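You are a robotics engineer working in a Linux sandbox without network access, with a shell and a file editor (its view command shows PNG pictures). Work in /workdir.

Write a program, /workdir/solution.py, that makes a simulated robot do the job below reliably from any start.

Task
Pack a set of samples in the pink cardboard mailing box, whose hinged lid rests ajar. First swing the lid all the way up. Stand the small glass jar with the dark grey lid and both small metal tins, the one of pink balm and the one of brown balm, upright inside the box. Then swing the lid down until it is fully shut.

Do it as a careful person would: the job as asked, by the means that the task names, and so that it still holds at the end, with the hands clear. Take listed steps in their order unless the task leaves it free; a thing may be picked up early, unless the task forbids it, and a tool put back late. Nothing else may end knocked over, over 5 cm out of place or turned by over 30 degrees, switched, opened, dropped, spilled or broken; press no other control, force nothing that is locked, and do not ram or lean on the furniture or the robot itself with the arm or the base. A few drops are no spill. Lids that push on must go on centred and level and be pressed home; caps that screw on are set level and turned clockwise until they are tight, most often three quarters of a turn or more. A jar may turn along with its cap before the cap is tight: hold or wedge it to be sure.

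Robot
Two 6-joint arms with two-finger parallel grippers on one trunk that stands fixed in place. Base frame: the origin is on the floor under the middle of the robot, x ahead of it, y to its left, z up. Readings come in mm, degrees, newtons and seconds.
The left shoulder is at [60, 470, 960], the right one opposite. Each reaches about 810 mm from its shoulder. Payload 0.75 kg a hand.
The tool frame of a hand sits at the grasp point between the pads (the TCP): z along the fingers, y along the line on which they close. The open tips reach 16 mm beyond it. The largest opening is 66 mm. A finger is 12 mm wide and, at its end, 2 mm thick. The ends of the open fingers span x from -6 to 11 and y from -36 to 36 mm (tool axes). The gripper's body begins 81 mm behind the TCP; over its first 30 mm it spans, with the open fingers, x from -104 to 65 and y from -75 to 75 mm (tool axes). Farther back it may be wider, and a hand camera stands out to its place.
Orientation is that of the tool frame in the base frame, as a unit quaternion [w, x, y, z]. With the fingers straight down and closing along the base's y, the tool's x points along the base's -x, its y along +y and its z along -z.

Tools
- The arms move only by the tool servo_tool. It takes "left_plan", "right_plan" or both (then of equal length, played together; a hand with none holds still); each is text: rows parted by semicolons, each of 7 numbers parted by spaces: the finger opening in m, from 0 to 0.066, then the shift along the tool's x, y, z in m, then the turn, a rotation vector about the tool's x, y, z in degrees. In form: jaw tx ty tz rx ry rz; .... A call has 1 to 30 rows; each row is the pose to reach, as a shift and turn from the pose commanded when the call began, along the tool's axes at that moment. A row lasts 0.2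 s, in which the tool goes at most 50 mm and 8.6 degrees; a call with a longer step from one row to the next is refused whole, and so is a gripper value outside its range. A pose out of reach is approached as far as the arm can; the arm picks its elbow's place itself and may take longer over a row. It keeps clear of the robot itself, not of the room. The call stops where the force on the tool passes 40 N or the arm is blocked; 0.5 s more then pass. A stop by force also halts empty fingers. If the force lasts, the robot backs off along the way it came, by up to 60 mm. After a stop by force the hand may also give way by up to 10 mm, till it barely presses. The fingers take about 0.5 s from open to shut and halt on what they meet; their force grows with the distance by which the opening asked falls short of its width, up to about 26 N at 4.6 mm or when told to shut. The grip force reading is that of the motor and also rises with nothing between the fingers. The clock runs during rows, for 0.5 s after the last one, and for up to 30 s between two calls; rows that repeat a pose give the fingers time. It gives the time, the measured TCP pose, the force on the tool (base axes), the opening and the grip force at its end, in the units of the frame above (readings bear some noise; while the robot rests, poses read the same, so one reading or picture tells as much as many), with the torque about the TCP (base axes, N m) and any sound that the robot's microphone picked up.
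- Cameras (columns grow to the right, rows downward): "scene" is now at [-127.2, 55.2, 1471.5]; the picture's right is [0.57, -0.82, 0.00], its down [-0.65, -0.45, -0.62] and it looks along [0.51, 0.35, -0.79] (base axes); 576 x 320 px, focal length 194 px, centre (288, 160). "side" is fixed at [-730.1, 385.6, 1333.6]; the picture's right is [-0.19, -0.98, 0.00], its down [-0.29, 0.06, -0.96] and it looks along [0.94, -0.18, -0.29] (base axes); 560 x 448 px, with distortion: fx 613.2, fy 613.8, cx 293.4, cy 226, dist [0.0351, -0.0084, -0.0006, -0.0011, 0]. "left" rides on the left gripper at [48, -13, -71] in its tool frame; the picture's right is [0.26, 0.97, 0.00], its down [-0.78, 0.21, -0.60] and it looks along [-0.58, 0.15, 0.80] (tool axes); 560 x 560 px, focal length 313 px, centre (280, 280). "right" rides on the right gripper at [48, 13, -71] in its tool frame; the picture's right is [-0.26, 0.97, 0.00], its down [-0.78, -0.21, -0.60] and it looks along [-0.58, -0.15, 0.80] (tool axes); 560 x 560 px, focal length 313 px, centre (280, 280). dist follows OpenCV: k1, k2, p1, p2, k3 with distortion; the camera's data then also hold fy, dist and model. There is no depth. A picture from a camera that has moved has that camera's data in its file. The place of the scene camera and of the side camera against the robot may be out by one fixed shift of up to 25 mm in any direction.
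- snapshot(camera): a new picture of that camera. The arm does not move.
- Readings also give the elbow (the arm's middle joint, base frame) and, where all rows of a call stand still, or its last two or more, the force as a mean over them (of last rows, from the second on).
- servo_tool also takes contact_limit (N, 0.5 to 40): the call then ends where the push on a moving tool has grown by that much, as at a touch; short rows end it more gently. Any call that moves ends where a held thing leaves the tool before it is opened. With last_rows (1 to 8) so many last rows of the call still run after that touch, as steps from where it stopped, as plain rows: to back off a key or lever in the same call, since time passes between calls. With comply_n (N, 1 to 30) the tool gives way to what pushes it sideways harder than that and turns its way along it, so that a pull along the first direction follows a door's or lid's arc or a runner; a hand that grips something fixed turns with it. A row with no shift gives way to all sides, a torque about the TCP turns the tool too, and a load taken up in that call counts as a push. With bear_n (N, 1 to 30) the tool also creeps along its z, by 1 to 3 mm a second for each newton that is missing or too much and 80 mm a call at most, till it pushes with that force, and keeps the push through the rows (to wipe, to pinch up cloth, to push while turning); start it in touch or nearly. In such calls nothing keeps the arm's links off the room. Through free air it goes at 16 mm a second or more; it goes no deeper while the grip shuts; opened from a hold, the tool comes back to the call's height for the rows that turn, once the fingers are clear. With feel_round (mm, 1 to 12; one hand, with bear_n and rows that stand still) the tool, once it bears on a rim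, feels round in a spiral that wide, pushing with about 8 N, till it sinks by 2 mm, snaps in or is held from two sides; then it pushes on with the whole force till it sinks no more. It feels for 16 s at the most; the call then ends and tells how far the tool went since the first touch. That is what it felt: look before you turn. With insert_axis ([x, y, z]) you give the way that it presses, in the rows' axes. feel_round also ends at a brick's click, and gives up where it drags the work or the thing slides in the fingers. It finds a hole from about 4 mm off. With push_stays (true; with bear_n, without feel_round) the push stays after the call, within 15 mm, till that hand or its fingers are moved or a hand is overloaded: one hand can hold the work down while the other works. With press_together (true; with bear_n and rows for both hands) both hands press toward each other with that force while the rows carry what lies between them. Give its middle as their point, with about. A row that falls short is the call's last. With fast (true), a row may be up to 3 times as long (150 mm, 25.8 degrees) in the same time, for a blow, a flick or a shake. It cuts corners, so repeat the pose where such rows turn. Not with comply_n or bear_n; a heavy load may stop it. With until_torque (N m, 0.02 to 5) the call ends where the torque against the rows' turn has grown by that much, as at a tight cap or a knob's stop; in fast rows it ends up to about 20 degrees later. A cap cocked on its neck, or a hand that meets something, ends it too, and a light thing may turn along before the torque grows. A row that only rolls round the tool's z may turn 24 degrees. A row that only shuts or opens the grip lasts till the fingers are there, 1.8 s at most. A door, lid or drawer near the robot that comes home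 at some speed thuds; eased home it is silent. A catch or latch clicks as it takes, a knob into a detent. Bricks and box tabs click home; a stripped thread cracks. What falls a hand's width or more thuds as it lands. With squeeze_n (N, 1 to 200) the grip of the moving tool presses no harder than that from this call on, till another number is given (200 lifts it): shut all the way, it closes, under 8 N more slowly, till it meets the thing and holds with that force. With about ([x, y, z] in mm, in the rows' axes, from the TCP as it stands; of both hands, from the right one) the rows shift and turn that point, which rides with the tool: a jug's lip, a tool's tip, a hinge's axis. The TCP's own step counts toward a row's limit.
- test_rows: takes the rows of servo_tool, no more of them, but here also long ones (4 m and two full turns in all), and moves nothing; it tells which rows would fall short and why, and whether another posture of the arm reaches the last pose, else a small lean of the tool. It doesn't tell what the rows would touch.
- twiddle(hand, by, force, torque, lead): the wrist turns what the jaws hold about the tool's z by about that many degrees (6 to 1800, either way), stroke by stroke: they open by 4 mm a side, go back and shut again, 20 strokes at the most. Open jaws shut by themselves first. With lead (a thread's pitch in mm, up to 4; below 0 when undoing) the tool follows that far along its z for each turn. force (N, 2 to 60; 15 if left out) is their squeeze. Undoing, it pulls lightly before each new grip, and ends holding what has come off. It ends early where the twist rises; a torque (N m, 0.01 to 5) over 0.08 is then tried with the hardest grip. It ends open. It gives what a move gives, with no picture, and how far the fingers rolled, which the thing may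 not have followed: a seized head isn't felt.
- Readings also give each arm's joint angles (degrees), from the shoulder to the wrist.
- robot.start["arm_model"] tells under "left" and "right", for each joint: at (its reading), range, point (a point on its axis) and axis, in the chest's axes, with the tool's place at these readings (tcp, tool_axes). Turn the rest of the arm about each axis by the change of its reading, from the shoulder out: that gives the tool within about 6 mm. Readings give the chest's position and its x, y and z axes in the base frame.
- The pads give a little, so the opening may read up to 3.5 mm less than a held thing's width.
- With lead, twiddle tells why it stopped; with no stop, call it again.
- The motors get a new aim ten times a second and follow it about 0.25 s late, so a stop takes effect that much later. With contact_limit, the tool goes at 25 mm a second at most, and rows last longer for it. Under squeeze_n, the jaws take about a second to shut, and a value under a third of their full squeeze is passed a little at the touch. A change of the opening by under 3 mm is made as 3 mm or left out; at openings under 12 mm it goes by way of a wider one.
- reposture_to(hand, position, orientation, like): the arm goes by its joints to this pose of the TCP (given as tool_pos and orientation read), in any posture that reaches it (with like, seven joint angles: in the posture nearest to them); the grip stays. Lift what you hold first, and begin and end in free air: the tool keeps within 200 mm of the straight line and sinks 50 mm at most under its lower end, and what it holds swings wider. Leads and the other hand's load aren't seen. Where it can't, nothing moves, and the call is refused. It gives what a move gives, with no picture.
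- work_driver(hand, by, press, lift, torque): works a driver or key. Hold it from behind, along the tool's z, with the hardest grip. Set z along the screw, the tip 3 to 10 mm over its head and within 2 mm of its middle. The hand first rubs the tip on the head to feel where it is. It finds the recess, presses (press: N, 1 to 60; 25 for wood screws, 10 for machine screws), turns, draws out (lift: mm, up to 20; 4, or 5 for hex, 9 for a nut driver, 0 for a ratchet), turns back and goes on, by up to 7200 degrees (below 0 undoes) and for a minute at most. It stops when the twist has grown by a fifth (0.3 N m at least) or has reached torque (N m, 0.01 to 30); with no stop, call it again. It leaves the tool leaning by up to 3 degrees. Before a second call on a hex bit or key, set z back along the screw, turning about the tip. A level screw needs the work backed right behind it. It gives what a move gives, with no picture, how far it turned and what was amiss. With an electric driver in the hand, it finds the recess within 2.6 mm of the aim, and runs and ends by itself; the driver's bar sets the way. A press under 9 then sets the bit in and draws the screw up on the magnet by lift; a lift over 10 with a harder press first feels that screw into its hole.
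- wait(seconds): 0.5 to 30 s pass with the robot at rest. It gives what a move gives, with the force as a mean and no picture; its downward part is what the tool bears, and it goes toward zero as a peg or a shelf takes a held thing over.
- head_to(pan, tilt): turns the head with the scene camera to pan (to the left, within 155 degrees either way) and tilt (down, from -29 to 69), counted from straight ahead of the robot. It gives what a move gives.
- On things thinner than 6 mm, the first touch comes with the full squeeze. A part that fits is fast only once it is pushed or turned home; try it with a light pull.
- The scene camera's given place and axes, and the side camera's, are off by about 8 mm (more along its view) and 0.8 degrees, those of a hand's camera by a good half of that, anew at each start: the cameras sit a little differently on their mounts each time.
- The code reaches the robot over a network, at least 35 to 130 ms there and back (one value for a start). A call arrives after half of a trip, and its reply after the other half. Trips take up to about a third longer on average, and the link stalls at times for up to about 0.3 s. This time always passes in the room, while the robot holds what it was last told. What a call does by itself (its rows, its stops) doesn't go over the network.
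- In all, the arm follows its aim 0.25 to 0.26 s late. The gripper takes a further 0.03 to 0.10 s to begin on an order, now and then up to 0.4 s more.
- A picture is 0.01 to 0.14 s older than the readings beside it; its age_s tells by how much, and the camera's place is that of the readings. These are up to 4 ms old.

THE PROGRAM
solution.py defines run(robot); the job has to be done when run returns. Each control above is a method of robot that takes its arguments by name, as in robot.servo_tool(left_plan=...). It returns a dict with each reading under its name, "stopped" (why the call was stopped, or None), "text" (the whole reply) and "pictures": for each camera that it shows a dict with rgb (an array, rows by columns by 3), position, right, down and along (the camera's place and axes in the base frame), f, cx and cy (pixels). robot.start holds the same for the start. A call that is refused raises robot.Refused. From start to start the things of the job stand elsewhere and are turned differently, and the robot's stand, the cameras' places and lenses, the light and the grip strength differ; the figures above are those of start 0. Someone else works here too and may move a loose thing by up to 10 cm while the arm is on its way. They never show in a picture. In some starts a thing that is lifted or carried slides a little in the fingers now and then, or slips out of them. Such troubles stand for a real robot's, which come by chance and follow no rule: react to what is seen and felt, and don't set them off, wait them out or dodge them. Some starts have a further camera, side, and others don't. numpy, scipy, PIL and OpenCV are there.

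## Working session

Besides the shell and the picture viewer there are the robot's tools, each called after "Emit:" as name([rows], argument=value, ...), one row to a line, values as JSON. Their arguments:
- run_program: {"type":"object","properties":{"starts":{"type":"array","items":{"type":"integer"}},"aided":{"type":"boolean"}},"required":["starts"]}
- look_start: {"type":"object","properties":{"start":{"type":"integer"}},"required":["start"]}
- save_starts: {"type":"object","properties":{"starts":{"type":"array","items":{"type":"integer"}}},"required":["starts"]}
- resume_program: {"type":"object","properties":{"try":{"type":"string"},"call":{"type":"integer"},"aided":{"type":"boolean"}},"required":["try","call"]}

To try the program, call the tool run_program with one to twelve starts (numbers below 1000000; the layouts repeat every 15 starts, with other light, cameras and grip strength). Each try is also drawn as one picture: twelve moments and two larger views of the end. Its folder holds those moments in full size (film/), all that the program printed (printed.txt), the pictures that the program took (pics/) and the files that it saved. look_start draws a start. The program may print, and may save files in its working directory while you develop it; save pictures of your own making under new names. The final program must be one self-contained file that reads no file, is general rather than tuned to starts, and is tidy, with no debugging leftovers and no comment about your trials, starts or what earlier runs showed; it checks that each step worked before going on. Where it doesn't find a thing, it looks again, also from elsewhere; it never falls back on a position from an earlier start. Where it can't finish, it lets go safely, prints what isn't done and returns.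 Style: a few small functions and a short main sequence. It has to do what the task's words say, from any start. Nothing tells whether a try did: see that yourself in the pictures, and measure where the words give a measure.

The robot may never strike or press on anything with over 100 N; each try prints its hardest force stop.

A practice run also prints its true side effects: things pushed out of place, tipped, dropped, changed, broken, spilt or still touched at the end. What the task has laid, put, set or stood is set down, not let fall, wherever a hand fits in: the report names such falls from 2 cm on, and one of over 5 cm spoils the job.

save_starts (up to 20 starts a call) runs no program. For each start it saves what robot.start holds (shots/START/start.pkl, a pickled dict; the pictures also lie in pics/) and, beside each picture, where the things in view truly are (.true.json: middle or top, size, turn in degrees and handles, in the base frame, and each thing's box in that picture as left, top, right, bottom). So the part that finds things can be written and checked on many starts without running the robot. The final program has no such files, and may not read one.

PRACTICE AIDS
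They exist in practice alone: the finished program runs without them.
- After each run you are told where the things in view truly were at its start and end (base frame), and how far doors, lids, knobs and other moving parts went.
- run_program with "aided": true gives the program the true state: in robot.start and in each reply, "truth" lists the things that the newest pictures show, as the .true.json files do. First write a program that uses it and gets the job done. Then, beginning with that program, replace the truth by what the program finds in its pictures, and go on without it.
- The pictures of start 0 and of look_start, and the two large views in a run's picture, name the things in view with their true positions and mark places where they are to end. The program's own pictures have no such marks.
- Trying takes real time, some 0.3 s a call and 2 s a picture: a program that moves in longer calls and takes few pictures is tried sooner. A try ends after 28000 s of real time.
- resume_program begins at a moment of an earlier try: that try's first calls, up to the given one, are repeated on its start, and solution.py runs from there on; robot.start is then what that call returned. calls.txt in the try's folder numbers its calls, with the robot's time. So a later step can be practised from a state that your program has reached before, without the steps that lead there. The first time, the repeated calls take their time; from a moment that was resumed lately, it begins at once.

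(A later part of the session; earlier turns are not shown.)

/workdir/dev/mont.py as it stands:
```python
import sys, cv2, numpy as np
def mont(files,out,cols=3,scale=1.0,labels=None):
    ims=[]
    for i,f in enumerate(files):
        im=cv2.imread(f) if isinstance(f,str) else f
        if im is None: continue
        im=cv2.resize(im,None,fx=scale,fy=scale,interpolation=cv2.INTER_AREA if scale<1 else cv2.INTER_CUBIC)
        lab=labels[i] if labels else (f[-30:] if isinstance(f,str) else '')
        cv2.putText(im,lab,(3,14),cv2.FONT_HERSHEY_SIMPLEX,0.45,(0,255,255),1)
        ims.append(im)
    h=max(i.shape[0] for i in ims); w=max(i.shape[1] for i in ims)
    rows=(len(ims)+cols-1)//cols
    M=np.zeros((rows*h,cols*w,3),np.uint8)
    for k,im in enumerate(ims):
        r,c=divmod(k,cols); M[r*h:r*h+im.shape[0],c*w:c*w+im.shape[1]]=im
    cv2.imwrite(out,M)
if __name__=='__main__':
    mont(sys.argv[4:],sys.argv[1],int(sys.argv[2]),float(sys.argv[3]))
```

```bash
cd /workdir && cat src/a_vision.py src/b_items.py; cat dev/tail.py; cat build.sh; cat dev/d.sh dev/sum.sh
```

```text
"""Packs a glass jar and two balm tins into a mailing box and shuts its lid.

The left arm does the job by its hand camera; the right arm only hands over what stands beyond its reach.
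"""
import copy
import math
from contextlib import suppress
from dataclasses import dataclass, replace

import cv2
import numpy as np
from scipy.optimize import least_squares
from scipy.spatial import cKDTree
from scipy.spatial.transform import Rotation, Slerp

# Lengths are in mm and angles in degrees, in the base frame unless said otherwise.
UP = np.array([0.0, 0.0, 1.0])
TABLE_Z = 750.0
BOX_SIZE = np.array([130.0, 190.0, 60.0])       # front to hinge, along the hinge, height
LID_SIZE = np.array([142.0, 190.0, 3.0])
HINGE = np.array([65.0, 0.0, 62.0])             # from the middle of the box's underside
WALL = 3.0
LID_OPEN = 130.0
LID_ANGLES = (0.0, 30.0, 65.0, 100.0, LID_OPEN)
OPEN = 66.0


def turn(*vector):
    """Rotation matrix of a rotation vector."""
    return Rotation.from_rotvec(vector, degrees=True).as_matrix()


def unit(v):
    return v / (np.linalg.norm(v, axis=-1, keepdims=True) + 1e-9)


def circle(radius, count):
    a = np.arange(count) * 2 * np.pi / count
    return radius * np.stack([np.cos(a), np.sin(a), 0 * a], 1)


def along(a, b, count):
    """Points spread between a and b, and the direction of the line at each."""
    share = (np.arange(count)[:, None] + 0.5) / count
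    return a + share * (b - a), np.tile(unit(b - a), (count, 1))


# ---------------------------------------------------------------- pictures

def sample(image, uv, outside=0.0):
    flat = uv.reshape(-1, uv.shape[-2], 2).astype(np.float32)
    values = cv2.remap(image, flat[..., 0], flat[..., 1], cv2.INTER_LINEAR,
                       borderMode=cv2.BORDER_CONSTANT, borderValue=(outside,) * 3)
    return values.reshape(uv.shape[:-1] + image.shape[2:])


class View:
    """A hand picture, with the camera's place and maps of what the picture shows."""

    def __init__(self, picture, tcp, axes, mount, opening):
        self.f, self.centre = picture["f"], np.array([picture["cx"], picture["cy"]]) - 0.5
        self.tcp, self.axes, self.mount, self.opening = tcp, axes, mount, opening
        log = np.log(cv2.GaussianBlur(picture["rgb"].astype(np.float32), (0, 0), 0.8) + 12)
        self.light = log[..., 1].copy()
        red, yellow = log[..., 0] - log[..., 1], log[..., 1] - log[..., 2]
        pale = (self.light > np.median(self.light)) & (np.abs(red) < 0.13)
        self.red = red - (np.median(red[pale]) if pale.mean() > 0.05 else 0.03)
        self.yellow = yellow - (np.median(yellow[pale]) if pale.mean() > 0.05 else 0.08)
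        self.pink = np.clip(self.red - 0.5 * np.maximum(self.yellow, 0), -0.03, 0.3)
        self.clear = np.ones_like(self.light)
        self.clear[:3], self.clear[-3:], self.clear[:, :3], self.clear[:, -3:] = 0, 0, 0, 0

    @property
    def eye(self):
        return self.tcp + self.axes @ self.mount[0]

    def project(self, points):
        q = (points - self.eye) @ (self.axes @ self.mount[1])
        return np.clip(self.centre + self.f * q[..., :2] / np.maximum(q[..., 2:], 1e-3), -3e4, 3e4)

    def rays(self, uv):
        return np.insert((uv - self.centre) / self.f, 2, 1, axis=-1) @ (self.axes @ self.mount[1]).T

    def on_plane(self, uv, height):
        """The points at this height that the pixels show."""
        rays = self.rays(uv)
        return self.eye + rays * (height - self.eye[2]) / np.minimum(rays[..., 2:], -0.01)

    def outline(self, points, tangents):
        """Pixels of points on a curve, and the curve's normals there."""
        uv = self.project(points)
        t = unit(self.project(points + 0.1 * tangents) - uv)
        return uv, np.stack([t[:, 1], -t[:, 0]], 1)

    def changed(self, **parts):
        other = copy.copy(self)
        vars(other).update(parts)
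        return other

    def hide(self, points):
        """Leaves out the part of the picture that a convex body covers."""
        hull = cv2.convexHull(np.round(self.project(points)).astype(np.int32))
        cv2.fillConvexPoly(self.clear, hull, 0)
        cv2.polylines(self.clear, [hull], True, 0, 11)


def edge_offsets(view, image, uv, normals, reach, least):
    """How far along each normal the image rises most steeply, and whether it does so at all."""
    steps = np.arange(-reach - 1.5, reach + 2, 0.5)
    line = uv[:, None] + steps[:, None] * normals[:, None]
    aside = normals[:, None, ::-1] * [1.2, -1.2]
    profile = sum(sample(image, line + k * aside) for k in (-1, 0, 1)) / 3
    rise = (profile[:, 4:] - profile[:, :-4]) * (sample(view.clear, line)[:, 2:-2] > 0.99)
    steps, rows = steps[2:-2], np.arange(len(uv))
    best = (rise * (1 - 0.5 * (steps / reach) ** 2))[:, 1:-1].argmax(1) + 1
    before, peak, after = rise[rows, best - 1], rise[rows, best], rise[rows, best + 1]
    shift = np.clip((before - after) / np.minimum(before - 2 * peak + after, -1e-6), -2, 2) / 4
    return steps[best] + shift, peak > least


def fit_edges(view, image, model, guess, spread, reaches, least):
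    """Bends model(x) -> (pixels, normals, shown) onto the image's edges, x staying near guess.

    Returns x, the share of the shown points that lie on an edge, and how many are shown."""
    guess, stiffness = np.array(guess, float), np.array(spread, float) ** -2
    x = guess.copy()
    for reach in reaches:
        uv, normals, shown = model(x)
        shown = shown & (sample(view.clear, uv) > 0.99)
        offset, found = edge_offsets(view, image, uv, normals, reach, least)
        slope = np.stack([((model(x + d)[0] - uv) * normals).sum(1) / 0.02
                          for d in 0.02 * np.eye(len(x))], 1)
        step = np.zeros(len(x))
        for scale in (reach, reach / 2, reach / 3, reach / 3):
            weight = 0.4 * (shown & found) / (1 + ((offset - slope @ step) / scale) ** 2) ** 2
            step = np.linalg.solve((slope.T * weight) @ slope + np.diag(stiffness),
                                   slope.T @ (weight * offset) + stiffness * (guess - x))
        x += step
    on_edge = shown & found & (np.abs(offset - slope @ step) < reach / 2)
    return x, on_edge.sum() / max(shown.sum(), 1), int(shown.sum())


# ---------------------------------------------------------------- the fingers in the picture

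def finger_corners(side, opening):
    """The finger's outline as its camera sees it, from root to tip to root (tool frame)."""
    corners = np.array([[18.2, 19.5, -25.6], [10.1, 2.2, 14.4], [10.1, -0.05, 14.4],
                        [0.5, -0.15, 14.2], [-23.3, 6.5, -50.8]])
    return (corners + [0, opening / 2, 0]) * [1, side, 1]


def hide_fingers(view):
    for side in (-1, 1):
        corners = finger_corners(side, view.opening)
        roots = corners[[1, 3]] + 1.6 * (corners[[0, 4]] - corners[[1, 3]])
        view.hide(np.vstack([corners, roots]) @ view.axes.T + view.tcp)


def fit_mount(view):
    """Where the camera truly sits on the hand, from the outline of the open fingers."""
    lines = []
    for side in (-1, 1):
        c = finger_corners(side, view.opening)
        lines += [along(*c[[i, i + 1][::-side]], n) for i, n in ((0, 24), (2, 8), (3, 24))]
    points, tangents = (np.vstack(part) for part in zip(*lines))
    on_hand = view.changed(tcp=np.zeros(3), axes=np.eye(3))

    def mount(x):
        return view.mount[0] + x[:3], view.mount[1] @ turn(*x[3:])

    def model(x):
        return *on_hand.changed(mount=mount(x)).outline(points, tangents), True

    def contrast(shift):
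        uv, normals, _ = model(np.r_[shift, 0, 0, 0])
        inner, outer = sample(view.light, np.stack([uv - 4 * normals, uv + 4 * normals]), 4.0)
        return np.clip(outer - inner, 0, 0.6).mean()

    shifts = np.mgrid[-12:13:2, -12:13:2, -15:16:3].reshape(3, -1).T
    guess = np.r_[max(shifts, key=contrast), 0, 0, 0]
    x, quality, _ = fit_edges(view, view.light, model, guess, [4, 4, 4, 0.3, 0.3, 0.3],
                              (10, 6, 4, 3), 0.1)
    return mount(x), quality


# ---------------------------------------------------------------- the box

@dataclass
class Box:
    foot: np.ndarray        # middle of the underside
    yaw: float              # direction from the front wall to the hinge
    lid: float              # 0 is shut

    def point(self, local):
        return self.foot + np.asarray(local) @ turn(0, 0, self.yaw).T

    def local(self, point):
        return (point - self.foot) @ turn(0, 0, self.yaw)

    def on_arc(self, angle, radius, sideways=0.0):
        return self.point(HINGE + turn(0, angle, 0) @ [-radius, sideways, 0])

    def blocks(self):
        """The body and the lid, each as middle, axes and half size."""
        axes = turn(0, 0, self.yaw)
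        return [(self.foot + UP * BOX_SIZE[2] / 2, axes, BOX_SIZE / 2),
                (self.on_arc(self.lid, LID_SIZE[0] / 2), axes @ turn(0, self.lid, 0), LID_SIZE / 2)]

    def edges(self):
        """Points along all edges of body and lid, and the edges' directions."""
        parts = [(middle + (BLOCK_EDGES[0] * half) @ axes.T, BLOCK_EDGES[1] @ axes.T)
                 for middle, axes, half in self.blocks()]
        keep = np.r_[BLOCK_EDGES[1][:, 2] >= 0, BLOCK_EDGES[1][:, 2] == 0]
        return [np.vstack(part)[keep] for part in zip(*parts)]

    def surface(self):
        """Points on the inner rim and on the lid."""
        grid = np.mgrid[-1:1:23j, -1:1:33j, 1:2].reshape(3, -1).T
        (body, body_axes, body_half), (lid, lid_axes, lid_half) = self.blocks()
        rim = grid[np.abs(grid[:, :2]).max(1) > 0.999] * (body_half - [WALL, WALL, 0])
        return np.vstack([body + rim @ body_axes.T, lid + (grid[::2] * lid_half) @ lid_axes.T])

    def holds(self, point):
        return bool((np.abs(self.local(point)[:2]) < BOX_SIZE[:2] / 2 - 12).all())

    def hit_by(self, eye, rays):
        hit = False
        for middle, axes, half in self.blocks():
            start, way = (eye - middle) @ axes, rays @ axes + 1e-9
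            a, b = (-half - start) / way, (half - start) / way
            hit = hit | (np.maximum(np.minimum(a, b).max(-1), 0) < np.maximum(a, b).min(-1))
        return hit

    def outline(self, view):
        """Pixels of the edges, normals into the box, and which of them are on its silhouette."""
        uv, normals = view.outline(*self.edges())
        hits = self.hit_by(view.eye, view.rays(uv + np.reshape([0.5, 5, -0.5, -5], (4, 1, 1)) * normals))
        ahead, behind = hits[0] | hits[1], hits[2] | hits[3]
        return uv, normals * np.where(ahead, 1, -1)[:, None], ahead != behind


BLOCK_EDGES = [np.vstack(part) for part in zip(*(
    along(np.roll([-1.0, a, b], axis), np.roll([1.0, a, b], axis), (20, 28, 8)[axis])
    for axis in range(3) for a in (-1, 1) for b in (-1, 1)))]


def search_box(view, guess, span, yaws, lids):
    """The place near guess where the box's silhouette has most pink inside and least outside."""
    pink = cv2.GaussianBlur(np.clip(view.pink / 0.08 - 0.4, 0, 1), (0, 0), 2)
    step = max(span / 12, 4)
    ticks = np.arange(-span, span + 1, step)
    shifts = np.stack(np.meshgrid(ticks, ticks, [0]), -1).reshape(-1, 1, 3)
    best, best_score = guess, -1
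    for box in (replace(guess, yaw=yaw, lid=lid) for yaw in yaws for lid in lids):
        _, normals, shown = box.outline(view)
        uv = view.project(box.edges()[0][shown][::2] + shifts)
        across = normals[shown][::2] * 0.9 * step * view.f / np.linalg.norm(view.eye - box.foot)
        seen = sample(view.clear, uv + across) * sample(view.clear, uv - across)
        score = (seen * (sample(pink, uv + across) - sample(pink, uv - across))).mean(1)
        if score.max() > best_score:
            best, best_score = replace(box, foot=box.foot + shifts[score.argmax(), 0]), score.max()
    return best


def fit_box(view, guess, lid_spread=10.0, tilt_spread=2.5):
    """The box and the hand's true tilt that fit the picture, how well, and on how many points."""
    def unpack(x):
        return Box(x[:3], x[3], x[4]), turn(x[5], x[6], 0)

    def model(x):
        box, tilt = unpack(x)
        return box.outline(view.changed(axes=tilt @ view.axes))

    x, quality, count = fit_edges(view, view.pink, model, [*guess.foot, guess.yaw, guess.lid, 0, 0],
                                  [30, 30, 10, 8, lid_spread, tilt_spread, tilt_spread],
                                  (20, 14, 10, 7, 5, 4, 3), 0.025)
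    return *unpack(x), quality, count


def pink_cover(view, box, tilt):
    """How many more pink pixels than others the box would cover."""
    uv = np.dstack(np.meshgrid(*(np.arange(0, size, 4) for size in view.pink.shape[::-1])))
    covered = box.hit_by(view.eye, view.rays(uv) @ tilt.T) * view.clear[::4, ::4]
    return (covered * np.clip(view.pink[::4, ::4] / 0.04 - 1, -1, 1)).sum()


def rough_box(view, guess):
    return search_box(view, guess, 240, range(-30, 31, 10), LID_ANGLES)


def locate_box(view, guess):
    """The box in the view, near guess or further off, and the hand's tilt; None if it isn't there."""
    fits = [fit_box(view, search_box(view, start, 28, start.yaw + np.arange(-6, 7, 3), [lid]))
            for start in (guess, rough_box(view, guess)) for lid in LID_ANGLES]
    box, tilt, quality, count = max(fits, key=lambda fit: fit[2] * pink_cover(view, *fit[:2]))
    dbg('box', box.foot, '%.1f %.1f q%.2f n%d' % (box.yaw, box.lid, quality, count), Rotation.from_matrix(tilt).as_rotvec(degrees=True), ['%.0f:%.2f:%d' % (f[0].lid, f[2], pink_cover(view, *f[:2])) for f in fits[:len(LID_ANGLES)]])  # DEV
    return (box, tilt) if quality > 0.7 and count > 40 else None


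# ---------------------------------------------------------------- the samples

@dataclass(frozen=True)
class Sample:
    name: str
    radius: float
    height: float
    face: float             # radius of the dark circle on top: the lid, or the tin's mouth
    red: tuple              # ranges of that circle's colour
    yellow: tuple
    looks: tuple            # how it stands out: weights of light and red, and how far it runs down the side

    def has_colour(self, view, points):
        red, yellow = (np.median(sample(hue, view.project(points + DISC * self.face)), -1)
                       for hue in (view.red, view.yellow))
        return (self.red[0] < red) & (red < self.red[1]) & (self.yellow[0] < yellow) & (yellow < self.yellow[1])

    def rim(self, top):
        return top + RING[::2] * self.radius


JAR = Sample("glass jar", 26.0, 51.0, 22.0, (-0.15, 0.13), (-0.3, 0.2), ((1, 1.5, 12), (0, 2, 0)))
PINK_TIN = Sample("tin of pink balm", 21.0, 42.0, 19.0, (0.2, 1.0), (-0.5, -0.04), ((1, -1.5, 0),))
BROWN_TIN = Sample("tin of brown balm", 21.0, 42.0, 19.0, (0.2, 1.0), (-0.04, 0.5), ((1, -1.5, 0),))
SAMPLES = (JAR, PINK_TIN, BROWN_TIN)
RING = circle(1.0, 48)
DISC = np.vstack([circle(0.3, 4), circle(0.6, 7)])


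def fit_face(view, image, thing, skirt, guess):
    """The middle of a standing sample's top near guess, how well it fits, and on how many points."""
    def model(x):
        tilted = view.changed(axes=turn(x[3], x[4], 0) @ view.axes)
        near_side = RING @ (tilted.eye - x[:3]) > thing.face
        points = x[:3] + thing.face * RING - skirt * near_side[:, None] * UP
        uv, normals = tilted.outline(points, np.cross(UP, RING))
        return uv, -normals, True

    size = thing.face * view.f / np.linalg.norm(view.eye - guess)
    reaches = np.maximum(np.round(size * np.array([0.3, 0.2, 0.12, 0.09])), 3)
    x, quality, count = fit_edges(view, image, model, [*guess, 0, 0], [20, 20, 12, 1, 1], reaches, 0.08)
    return x[:3], quality, count


def find_sample(view, thing, near, span, least=0.8):
    """The middle of a standing sample's top within span of near; None if the view shows none."""
    ticks = np.arange(-span, span + 1, max(span / 70, 2))
    tops = near + np.stack(np.meshgrid(ticks, ticks, [0]), -1).reshape(-1, 1, 3)
    tops = tops[thing.has_colour(view, tops)]
    if not len(tops):
        return None
    inner, outer = (view.project(tops + RING[::2] * (thing.face + d)) for d in (-4, 2))
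    for light, red, skirt in thing.looks:
        image = light * view.light + red * view.red
        contrast = np.clip(sample(image, outer) - sample(image, inner), -0.1, 0.4)
        score = (contrast * sample(view.clear, inner) * sample(view.clear, outer)).mean(1)
        for _ in range(3):
            guess = tops[score.argmax(), 0]
            top, quality, count = fit_face(view, image, thing, skirt, guess)
            SEEN.append((top, quality, count, score.max(), thing.has_colour(view, top)))  # DEV
            if quality > least and count > 28 and abs(top[2] - near[2]) < 22 and thing.has_colour(view, top):
                return top
            score[np.linalg.norm(tops[:, 0] - guess, axis=1) < thing.face] = -1
    return None
SEEN = []  # DEV


# ---------------------------------------------------------------- what else stands on the table

def match_corners(a, b):
    """For each corner that both views show: the two eyes and the two rays to it."""
    square = np.float32([[200, 60], [360, 60], [360, 220], [200, 220]])
    warp = cv2.getPerspectiveTransform(square, np.float32(b.project(a.on_plane(square, TABLE_Z + 60))))
    first, second = (np.uint8(np.clip(128 + 150 * (v.light - cv2.GaussianBlur(v.light, (0, 0), 12)), 0, 255))
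                     for v in (a, b))
    second = cv2.warpPerspective(second, warp, first.shape[::-1], flags=cv2.INTER_LINEAR | cv2.WARP_INVERSE_MAP)
    here = cv2.goodFeaturesToTrack(first, 600, 0.01, 4, mask=cv2.erode(np.uint8(a.clear), np.ones((9, 9))))
    there = cv2.calcOpticalFlowPyrLK(first, second, here, None, winSize=(13, 13), maxLevel=2)[0]
    back, _, error = cv2.calcOpticalFlowPyrLK(second, first, there, None, winSize=(13, 13), maxLevel=2)
    here, there = here[:, 0], cv2.perspectiveTransform(there, warp)[:, 0]
    good = (np.linalg.norm(back[:, 0] - here, axis=1) < 0.7) & (sample(b.clear, there) > 0.99) & (error[:, 0] < 20)
    return np.stack(np.broadcast_arrays(a.eye, b.eye, unit(a.rays(here)), unit(b.rays(there))), 1)[good]


def cross_rays(matches, tilt):
    """Where each pair of rays meets, by how much they miss, and whether they meet nearby."""
    eye, base = matches[:, 0], matches[:, 1] - matches[:, 0]
    first, second = matches[:, 2] @ tilt.T, matches[:, 3] @ tilt.T
    normal = np.cross(first, second)
    sine = np.linalg.norm(normal, axis=1) + 1e-9
    depth = (np.cross(base, second) * normal).sum(1) / sine ** 2
    return eye + first * depth[:, None], (normal * base).sum(1) / sine, (100 < depth) & (depth < 400) & (sine > 0.08)


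def find_clutter(views):
    """Points on the things that a row of views shows, and the hand's true tilt in that row."""
    matches = np.vstack([match_corners(*pair[::way]) for pair in zip(views, views[1:]) for way in (1, -1)])
    _, miss, nearby = cross_rays(matches, np.eye(3))
    matches = matches[nearby & (np.abs(miss) < 8)]
    pitch, yaw = least_squares(lambda x: np.r_[cross_rays(matches, turn(x[0], 0, x[1]))[1], x / 3], np.zeros(2),
                               loss="cauchy", f_scale=0.7).x
    tilt = turn(pitch, 0, yaw)
    points, miss, _ = cross_rays(matches, tilt)
    points = points[np.abs(miss) < 2]
    return points[cKDTree(points).query(points, 4)[0][:, -1] < 9], tilt


# ---- DEV TAIL
import pickle, time
np.set_printoptions(suppress=True, linewidth=200, precision=1)
LOG=[]; TRUE={}; LINES=[]
def dbg(*a): LINES.append(' '.join(str(x) for x in a))
class Spy:
    def __init__(s,r): s.r=r; s.start=r.start; s.Refused=r.Refused; s.n=0; s.last={}; s.seen={}; s.note(r.start)
    def note(s,rep):
        for t in rep.get('truth',[]):
            n=t['name']
            if n=='balm tin':
                c=np.array(t['centre']); old=[k for k in TRUE if k.startswith('tin')]; both=[u for u in rep['truth'] if u['name']==n]
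                if len(both)==2: n='tin%d'%both.index(t)
                else: n=min(old,key=lambda k:np.linalg.norm(TRUE[k][0]-c)) if len(old)==2 else None
                if n and len(both)<2 and np.linalg.norm(TRUE[n][0]-c)>60: n='one'
                if n is None: continue
            elif n=='pink mailer lid': TRUE['lid']=t['now']; continue
            elif n=='lid' or 'centre' not in t or sum(u['name']==n for u in rep['truth'])>1: continue
            v=(np.array(t['centre']),t.get('yaw'),t.get('tilt') or 0)
            if n not in TRUE or np.abs(TRUE[n][0]-v[0]).max()>1.5 or abs(TRUE[n][2]-v[2])>3: dbg('      TRUE',n,*v); TRUE[n]=v
    def __getattr__(s,name):
        def call(**k):
            rep=getattr(s.r,name)(**k); s.n+=1; s.note(rep)
            if rep['stopped'] or 'heard' in rep['text']: dbg('   !! call',s.n,name,rep['stopped'],[l for l in rep['text'].split('\n') if 'heard' in l])
            if 'out of reach' in rep['text']: dbg('   !! call',s.n,[l[50:] for l in rep['text'].split('\n') if 'out of reach' in l])
            s.last=rep; return rep
        return call
_move,_look=Arm.move,Arm.look
def move(s,*p,**k):
    try: _move(s,*p,**k)
    finally: dbg('   #%d %s to'%(s.robot.n,s.hand[0]),p[-1][0],'h%.0f'%heading_of(np.cross(p[-1][1][:,1],UP)),'err',s.tcp-p[-1][0],'%.1f'%angle_between(s.axes,p[-1][1]),'w',s.opening,'F%.0f'%np.linalg.norm(s.robot.last.get(s.hand+'_contact_force',0)),'lid',TRUE.get('lid'))
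def look(s):
    v=_look(s); rep=s.robot.last; pic=dict(rep['pictures'][s.hand]); pic['rgb']=cv2.imencode('.png',pic['rgb'])[1]
    LOG.append(dict(n=s.robot.n,hand=s.hand,pic=pic,tcp=s.tcp,axes=s.axes,tilt=s.tilt,mount=s.mount,opening=s.opening,truth=rep.get('truth'),true=dict(TRUE))); dbg('   #%d look %d'%(s.robot.n,len(LOG)-1)); return v
Arm.move,Arm.look=move,look
_run=run
import builtins
def print(*a): dbg('PRINT',*a); builtins.print(*a)
def run(robot):
    try: _run(Spy(robot))
    finally:
        pickle.dump(LOG,open('log.pkl','wb')); open('dbg.txt','w').write('\n'.join(LINES)+'\n')
#!/bin/sh
# build.sh [dev]: with dev, the logging lines and the logger stay in
if [ "$1" = dev ]; then cat src/a_vision.py src/b_items.py src/d_arm.py src/e_job.py dev/tail.py > solution.py
else cat src/a_vision.py src/b_items.py src/d_arm.py src/e_job.py | grep -v '# DEV$' > solution.py; fi
python -m py_compile solution.py; wc -l solution.py
#!/bin/sh
# d.sh run [grep pattern]: compact log
grep -v "look\|1005\.* *\] h-[78]" runs/$1/dbg.txt | sed 's/  */ /g; s/\[ /[/g; s/array//g' | grep -E "${2:-.}" | cut -c1-${3:-130}
#!/bin/sh
# sum.sh RUN: one block for each start
for r in runs/$1*; do echo "$r maxF $(grep -o ' F[0-9]*' $r/dbg.txt | tr -d ' F' | sort -n | tail -1) minboxq $(grep '^box' $r/dbg.txt | grep -o ' q[0-9.]*' | sort | head -1) lids $(grep '^box' $r/dbg.txt | sed 's/.*\] \(\S*\) \(\S*\) q.*/\2/' | tr '\n' ' ')"
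echo "   plans: $(grep '^plan' $r/dbg.txt | sed 's/plan \(.\)[a-z]* \(glass \|tin of \)\(.\).* lean \([0-9]*\) room \(\S*\).*/\1\3:\4:\5/' | tr '\n' ' ')  rechecks $(grep '^recheck' $r/dbg.txt | grep -o 'q[0-9.]*' | tr '\n' ' ') $(grep -c 'pick.*None' $r/dbg.txt) none"; grep '!!' $r/dbg.txt | cut -c1-140; done
```

```bash
cd /workdir && ls runs | tail -30; ls runs/018_start211 runs/018_start211/* | head -80
```

```text
014_start11
014_start12
014_start13
014_start14
014_start19
014_start6
014_start8
014_start9
015_start12
015_start3
016_start108
016_start111
016_start112
016_start120
017_start122
017_start124
017_start127
017_start129
017_start134
017_start135
018_start211
018_start213
018_start215
018_start216
018_start218
018_start221
018_start222
018_start223
018_start228
018_start232
runs/018_start211/calls.txt
runs/018_start211/dbg.txt
runs/018_start211/film.png
runs/018_start211/log.pkl
runs/018_start211/printed.txt
runs/018_start211/solution.py

runs/018_start211:
calls.txt
dbg.txt
film
film.png
log.pkl
pics
printed.txt
solution.py

runs/018_start211/film:
00_0s.png
01_33s.png
02_63s.png
03_85s.png
04_111s.png
05_139s.png
06_183s.png
07_227s.png
08_284s.png
09_351s.png
10_459s.png
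11_545s.png

runs/018_start211/pics:
000_left.json
000_left.png
000_right.json
000_right.png
000_scene.json
000_scene.png
000_side.json
000_side.png
005_left.json
005_left.png
008_left.json
008_left.png
011_left.json
011_left.png
019_left.json
019_left.png
021_left.json
021_left.png
024_left.json
024_left.png
026_left.json
026_left.png
028_left.json
028_left.png
030_left.json
030_left.png
033_left.json
033_left.png
035_left.json
035_left.png
037_left.json
037_left.png
039_left.json
039_left.png
042_left.json
042_left.png
047_left.json
047_left.png
049_left.json
049_left.png
052_left.json
052_left.png
059_left.json
059_left.png
078_left.json
078_left.png
081_left.json
081_left.png
```

```bash
cd /workdir && cat runs/018_start211/printed.txt | cut -c1-400; echo; cat runs/018_start228/printed.txt | cut -c1-400; echo; dev/d.sh 018_start228 '.' 130 | sed -n 1,200p | grep -n -B12 -A10 '!!.*left' | head -70
```

```text
Trying again: the left arm was stopped: stopped in row 8 (left hand): the held thing left the tool; the commanded pose is now the measured one
Trying again: the left arm was stopped: stopped in row 8 (left hand): the held thing left the tool; the commanded pose is now the measured one
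Trying again: the left arm was stopped: stopped in row 8 (left hand): the held thing left the tool; the commanded pose is now the measured one
Not done: pack the samples, shut the lid (not standing in the box: tin of pink balm).

Trying again: the left arm was stopped: stopped in row 9 (left hand): the held thing left the tool; the commanded pose is now the measured one
Not done: pack the samples, shut the lid (not standing in the box: tin of brown balm).

87-box [351.3 330.2 744.6] 4.1 130.2 q0.96 n135 [0. -0.3 0. ] ['11:0.76:1506', '28:0.73:1524', '63:0.55:1488', '130:0.96:2883', '131:
88-packed {'glass jar': ([3., 58., 54.]), ' pink balm': ([4., -4., 45.])}
89-survey {' pink balm': ([356., 327., 790.]), 'brown balm': ([320., 197., 787.]), 'glass jar': ([351., 388., 799.])} 499 [2. 0. 0.4]
90-plan left tin of brown balm lean 0 room 22 [0. -61. 3.]
91- #177 l to [320.1 194.5 916. ] h-86 err [-0.1 -2.6 -1.4] 0.4 w 66.0 F15 lid None
92- #178 l to [320.1 194.5 916. ] h-86 err [0.8 -0.6 0.2] 0.5 w 66.0 F16 lid None
93-pick 140 [1.7 -9.1 -6.1]
94- #180 l to [321.8 185.5 837.9] h-86 err [2.2 1.2 1.9] 0.3 w 66.0 F8 lid None
95-pick 68 [-6.4 -1.9 3.7]
96- #182 l to [315.4 183.6 797.5] h-86 err [-1.4 -1.7 -0. ] 0.1 w 66.0 F5 lid None
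97-pick 24 [-2.6 -0.1 1.7]
98- #184 l to [312.9 183.4 775.2] h-86 err [-0.2 -0.3 -0.2] 0.0 w 66.0 F7 lid None
99: !! call 186 servo_tool stopped in row 9 (left hand): the held thing left the tool; the commanded pose is now the measured one ['h
100- #187 l to [312.6 183.4 877. ] h-86 err [0.9 -0.8 -4.4] 0.2 w 0.0 F4 lid None
101-PRINT Trying again: the left arm was stopped: stopped in row 9 (left hand): the held thing left the tool; the commanded pose is no
102- #188 l to [313.5 182.7 922.6] h-86 err [0.1 0.1 -0.2] 0.2 w 0.0 F9 lid None
103-box [348.8 329.9 744. ] 4.4 131.5 q0.96 n134 [-0.1 0.8 0. ] ['11:0.85:1532', '30:0.76:1548', '65:0.53:1540', '131:0.93:2956', '131
104-packed {'glass jar': ([2., 60., 54.]), ' pink balm': ([5., -4., 45.])}
105-survey {' pink balm': ([354., 327., 789.]), 'glass jar': ([346., 390., 798.])} 442 [0.5 0. -1.3] [345.9 329.6 744. ]
106-survey {'glass jar': ([346., 390., 798.]), ' pink balm': ([354., 327., 789.])} 1443 [0.5 0. -1.1] [345.9 329.6 744. ]
107-survey {'glass jar': ([346., 390., 798.]), ' pink balm': ([354., 327., 789.])} 2339 [0.6 0. -1. ] [345.9 329.6 744. ]
108-PRINT Not done: pack the samples, shut the lid (not standing in the box: tin of brown balm).
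109- #284 l to [440.8 82.7 1054.3] h-80 err [-1.2 -0.5 -5.1] 0.8 w 65.8 F9 lid None
```

```bash
cd /workdir && grep -n -i "slip\|left the\|stopped" runs/018_start228/calls.txt | cut -c1-300 | head; sed -n 1,5p runs/018_start228/calls.txt | cut -c1-300; grep -c . runs/018_start228/calls.txt
```

```text
1 0.8 s reposture_to
2 2.8 s servo_tool
3 4.0 s servo_tool
4 4.8 s reposture_to
5 4.9 s snapshot
287
```

```bash
cd /workdir && grep '!!' runs/018_start228/dbg.txt runs/018_start211/dbg.txt | cut -c1-400; sed -n 183,190p runs/018_start228/calls.txt; grep -h '!!' runs/0*/dbg.txt | grep -i "left the tool" | cut -c1-300; grep -l 'left the tool' runs/*/dbg.txt runs/*/printed.txt
```

```text
runs/018_start228/dbg.txt:   !! call 186 servo_tool stopped in row 9 (left hand): the held thing left the tool; the commanded pose is now the measured one ['heard: thud']
runs/018_start211/dbg.txt:   !! call 92 servo_tool stopped in row 8 (left hand): the held thing left the tool; the commanded pose is now the measured one ['heard: thud']
runs/018_start211/dbg.txt:   !! call 202 servo_tool stopped in row 8 (left hand): the held thing left the tool; the commanded pose is now the measured one []
runs/018_start211/dbg.txt:   !! call 292 servo_tool stopped in row 8 (left hand): the held thing left the tool; the commanded pose is now the measured one []
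183 244.1 s snapshot
184 245.7 s servo_tool
185 247.1 s servo_tool
186 249.9 s servo_tool
187 250.7 s reposture_to
188 252.3 s servo_tool
189 253.7 s servo_tool
190 256.9 s servo_tool
   !! call 92 servo_tool stopped in row 9 (left hand): the held thing left the tool; the commanded pose is now the measured one []
   !! call 196 servo_tool stopped in row 7 (left hand): the held thing left the tool; the commanded pose is now the measured one []
   !! call 98 servo_tool stopped in row 2 (left hand): the held thing left the tool; the commanded pose is now the measured one []
   !! call 92 servo_tool stopped in row 8 (left hand): the held thing left the tool; the commanded pose is now the measured one ['heard: thud']
   !! call 202 servo_tool stopped in row 8 (left hand): the held thing left the tool; the commanded pose is now the measured one []
   !! call 292 servo_tool stopped in row 8 (left hand): the held thing left the tool; the commanded pose is now the measured one []
   !! call 186 servo_tool stopped in row 9 (left hand): the held thing left the tool; the commanded pose is now the measured one ['heard: thud']
runs/014_start8/dbg.txt
runs/015_start3/dbg.txt
runs/016_start108/dbg.txt
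runs/018_start211/dbg.txt
runs/018_start228/dbg.txt
runs/014_start8/printed.txt
runs/015_start3/printed.txt
runs/016_start108/printed.txt
runs/018_start211/printed.txt
runs/018_start228/printed.txt
```

View /workdir/runs/018_start228/film.png

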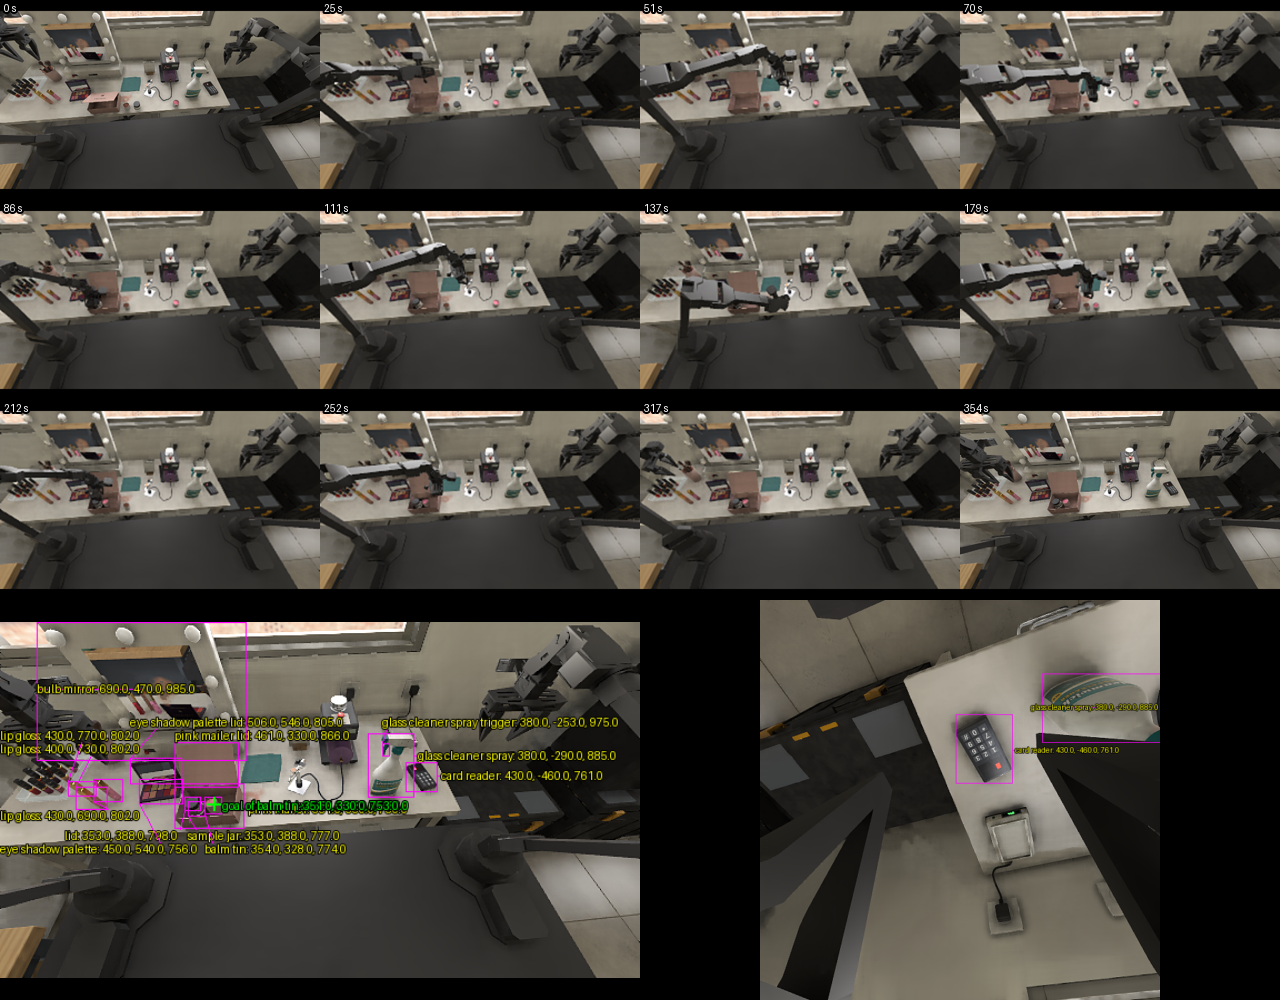

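```bash
cd /workdir && cat dev/data.py | head -60; cat dev/show.py; dev/d.sh 018_start211 '.' 150 | grep -B7 -A7 '!!' | cut -c1-150
```

```text
import pickle,sys,cv2,os,glob,numpy as np
sys.path[:0]=['dev','src']
from mont import mont
np.set_printoptions(suppress=True,linewidth=200,precision=1)
from scipy.spatial.transform import Rotation
def quat_R(q): return Rotation.from_quat([q[1],q[2],q[3],q[0]]).as_matrix()
NOM={'left':(np.array([47.96,-12.64,-70.5]),Rotation.from_matrix([[.2558,-.7761,-.5764],[.9667,.2054,.1524],[0,-.5962,.8028]]).as_matrix()),
     'right':(np.array([48.05,12.72,-70.37]),Rotation.from_matrix([[-.2567,-.7758,-.5764],[.9665,-.206,-.1531],[0,-.5964,.8027]]).as_matrix())}
def tool_of(pic,h):
    C=np.stack([pic['right'],pic['down'],pic['along']],1); R=Rotation.from_matrix(C@NOM[h][1].T).as_matrix(); return pic['position']-R@NOM[h][0],R
def draw(im,uv,col=(0,255,0)):
    for u in uv:
        if (abs(u)<2000).all(): cv2.circle(im,tuple(np.round(u*8).astype(int)),8,col,-1,cv2.LINE_AA,3)
def load(run):
    L=pickle.load(open(glob.glob(f'runs/{run}/log.pkl')[0],'rb'))
    for r in L: r['pic']['rgb']=cv2.imdecode(r['pic']['rgb'],1)
    return L
from data import *
L=load(sys.argv[1]); idx=[int(a) for a in sys.argv[4:]] or range(len(L))
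mont([cv2.cvtColor(L[i]['pic']['rgb'],cv2.COLOR_RGB2BGR) for i in idx],'dev/m1.png',int(sys.argv[2]),float(sys.argv[3]),['%d %s %s'%(i,L[i]['hand'][0],L[i]['tcp'].round()) for i in idx])
 #84 l to [399.2 51.4 914.9] h-43 err [1.2 -0.9 -0.1] 0.1 w 64.3 F9 lid None
pick 140 [-2.2 -5.5 6.5]
 #86 l to [404.3 39. 850.1] h-43 err [-0.2 -0. 1.3] 0.2 w 64.3 F5 lid None
pick 68 [-3. 0.8 0.3]
 #88 l to [405.7 35.7 806.8] h-43 err [-0.4 0. -1.5] 0.2 w 64.3 F8 lid None
pick 24 [-1.3 0.6 -0.7]
 #90 l to [406.8 34. 782.4] h-43 err [-1.2 0.6 -0.3] 0.7 w 64.3 F18 lid None
 !! call 92 servo_tool stopped in row 8 (left hand): the held thing left the tool; the commanded pose is now the measured one ['heard: thud']
 #93 l to [406.7 32.7 885. ] h-43 err [-4.3 3.1 -19.2] 1.8 w 0.0 F3 lid None
PRINT Trying again: the left arm was stopped: stopped in row 8 (left hand): the held thing left the tool; the commanded pose is now the measured one
 #94 l to [400.4 37.7 915.7] h-43 err [-2.5 1.9 -9. ] 1.4 w 0.0 F9 lid None
 #97 l to [394.3 42.7 960. ] h-43 err [-1.3 1. 1.2] 1.4 w 65.6 F11 lid None
box [442.4 334. 751. ] 1.7 131.3 q0.98 n133 [-0. 0.2 0. ] ['8:0.82:1492', '32:0.71:1440', '58:0.65:1478', '131:0.98:2821', '131:0.98:2821']
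packed {'glass jar': ([-0., 55., 54.])}
survey {' pink balm': ([643., -77., 793.]), 'brown balm': ([488., 134., 793.]), 'glass jar': ([440., 388., 805.])} 554 [1.4 0. 0.3] [443.2 334.1 751. 
--
 #194 l to [486.2 165.3 911.7] h-88 err [0.9 -0.2 3.1] 0.4 w 65.6 F8 lid None
pick 140 [-0.8 -4.1 1.8]
 #196 l to [486.1 142.7 844. ] h-88 err [-2.4 0. -1.2] 0.3 w 65.6 F5 lid None
pick 68 [-1.6 0.3 1.7]
 #198 l to [484.9 131.6 803.2] h-88 err [-1.4 0.8 -2.2] 0.8 w 65.6 F19 lid None
pick 24 [-0.3 -0.1 0.1]
 #200 l to [484.9 125.3 780.1] h-88 err [-0.3 1. -0.7] 0.5 w 65.6 F21 lid None
 !! call 202 servo_tool stopped in row 8 (left hand): the held thing left the tool; the commanded pose is now the measured one []
 #203 l to [485.7 125.1 885. ] h-88 err [-2.9 1.6 -21.6] 0.9 w 0.0 F4 lid None
PRINT Trying again: the left arm was stopped: stopped in row 8 (left hand): the held thing left the tool; the commanded pose is now the measured one
 #204 l to [482.8 133.1 913. ] h-88 err [-1.5 1.2 -5.2] 0.6 w 0.0 F10 lid None
 #207 l to [481.8 134.9 960. ] h-88 err [-1. 0.9 -0.3] 0.7 w 65.6 F10 lid None
box [442.5 334. 750. ] 2.1 130.8 q0.96 n134 [-0. -0. 0.] ['8:0.82:1475', '30:0.73:1452', '67:0.60:1529', '130:0.93:2798', '131:0.96:2798']
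packed {'glass jar': ([-1., 57., 54.])}
survey {'brown balm': ([465., 150., 792.]), 'glass jar': ([440., 391., 804.])} 589 [1. 0. 0.1] [442.7 334.1 750. ]
--
 #284 l to [464.3 148.4 916. ] h-103 err [-1. 0.1 -0.5] 0.3 w 65.6 F9 lid None
pick 140 [3.1 -4.5 5.2]
 #286 l to [467.4 143.9 849.2] h-103 err [0.1 -0. -1.5] 0.4 w 65.6 F8 lid None
pick 68 [-1.8 -0.2 0.8]
 #288 l to [465.6 143.7 806. ] h-103 err [0.6 -0.4 -0.2] 0.4 w 65.6 F8 lid None
pick 24 [-0.9 -0.3 0.4]
 #290 l to [464.7 143.4 782.5] h-103 err [-0.2 0.3 1.1] 0.3 w 65.6 F8 lid None
 !! call 292 servo_tool stopped in row 8 (left hand): the held thing left the tool; the commanded pose is now the measured one []
 #293 l to [464.3 143.6 885. ] h-103 err [-1.6 0.8 -16.9] 0.6 w 0.0 F4 lid None
PRINT Trying again: the left arm was stopped: stopped in row 8 (left hand): the held thing left the tool; the commanded pose is now the measured one
 #294 l to [463. 144.2 918.1] h-103 err [0.6 -0.6 -1.2] 0.3 w 0.0 F10 lid None
 #296 l to [463.1 143.9 960. ] h-103 err [0.1 0.2 -0.5] 0.3 w 65.9 F11 lid None
box [442.9 333.9 750. ] 2.1 130.8 q0.99 n135 [0.1 -0. 0. ] ['8:0.79:1475', '30:0.75:1484', '83:0.51:1950', '131:0.99:2793', '131:0.99:2794']
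packed {'glass jar': ([-1., 57., 54.])}
survey {'brown balm': ([457., 174., 792.]), 'glass jar': ([440., 390., 804.])} 519 [1.4 0. 0.2] [443.4 333.9 750. ]
```

```bash
cd /workdir && grep ' look ' runs/018_start211/dbg.txt | sed -n 18,60p | tr -s ' ' | tr '\n' ';'; echo; dev/d.sh 018_start211 '.' 150 | sed -n '/^survey.*643/,+22p' | cut -c1-150
```

```text
 #49 look 17; #64 look 18; #66 look 19; #68 look 20; #70 look 21; #72 look 22; #74 look 23; #76 look 24; #78 look 25; #80 look 26; #82 look 27; #85 look 28; #87 look 29; #89 look 30; #99 look 31; #101 look 32; #103 look 33; #105 look 34; #107 look 35; #109 look 36; #111 look 37; #113 look 38; #115 look 39; #117 look 40; #119 look 41; #121 look 42; #123 look 43; #125 look 44; #127 look 45; #129 look 46; #131 look 47; #133 look 48; #135 look 49; #137 look 50; #139 look 51; #141 look 52; #143 look 53; #145 look 54; #147 look 55; #149 look 56; #151 look 57; #153 look 58; #155 look 59;
survey {' pink balm': ([643., -77., 793.]), 'brown balm': ([488., 134., 793.]), 'glass jar': ([440., 388., 805.])} 554 [1.4 0. 0.3] [443.2 334.1 751. 
plan left tin of pink balm none; room -99
plan right tin of pink balm none; room -99
box [442.3 333.9 750.1] 2.2 131.1 q0.95 n133 [0.1 0.1 0. ] ['8:0.80:1498', '31:0.70:1448', '57:0.62:1480', '131:0.95:2818', '131:0.95:2819']
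packed {'glass jar': ([-1., 57., 54.])}
survey {'brown balm': ([487., 131., 792.]), 'glass jar': ([439., 391., 804.])} 578 [0.7 0. -0.1] [442. 333.8 750.1]
survey {'glass jar': ([439., 391., 804.]), 'brown balm': ([487., 131., 792.])} 1476 [0.7 0. 0.2] [442. 333.8 750.1]
survey {'glass jar': ([439., 391., 804.]), 'brown balm': ([487., 131., 792.])} 1872 [0.3 0. -0.6] [442. 333.8 750.1]
plan left tin of brown balm lean 15 room 26 [-0. -4. 3.]
 #193 l to [486.2 165.3 935.7] h-88 err [-0.3 0.7 -1.4] 0.4 w 65.6 F24 lid None
 #194 l to [486.2 165.3 911.7] h-88 err [0.9 -0.2 3.1] 0.4 w 65.6 F8 lid None
pick 140 [-0.8 -4.1 1.8]
 #196 l to [486.1 142.7 844. ] h-88 err [-2.4 0. -1.2] 0.3 w 65.6 F5 lid None
pick 68 [-1.6 0.3 1.7]
 #198 l to [484.9 131.6 803.2] h-88 err [-1.4 0.8 -2.2] 0.8 w 65.6 F19 lid None
pick 24 [-0.3 -0.1 0.1]
 #200 l to [484.9 125.3 780.1] h-88 err [-0.3 1. -0.7] 0.5 w 65.6 F21 lid None
 !! call 202 servo_tool stopped in row 8 (left hand): the held thing left the tool; the commanded pose is now the measured one []
 #203 l to [485.7 125.1 885. ] h-88 err [-2.9 1.6 -21.6] 0.9 w 0.0 F4 lid None
PRINT Trying again: the left arm was stopped: stopped in row 8 (left hand): the held thing left the tool; the commanded pose is now the measured one
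 #204 l to [482.8 133.1 913. ] h-88 err [-1.5 1.2 -5.2] 0.6 w 0.0 F10 lid None
 #207 l to [481.8 134.9 960. ] h-88 err [-1. 0.9 -0.3] 0.7 w 65.6 F10 lid None
box [442.5 334. 750. ] 2.1 130.8 q0.96 n134 [-0. -0. 0.] ['8:0.82:1475', '30:0.73:1452', '67:0.60:1529', '130:0.93:2798', '131:0.96:2798']
```

```bash
cd /workdir && python dev/show.py 018_start211 3 0.8 30 31 35 38 41 44
```

```text
(no output)
```

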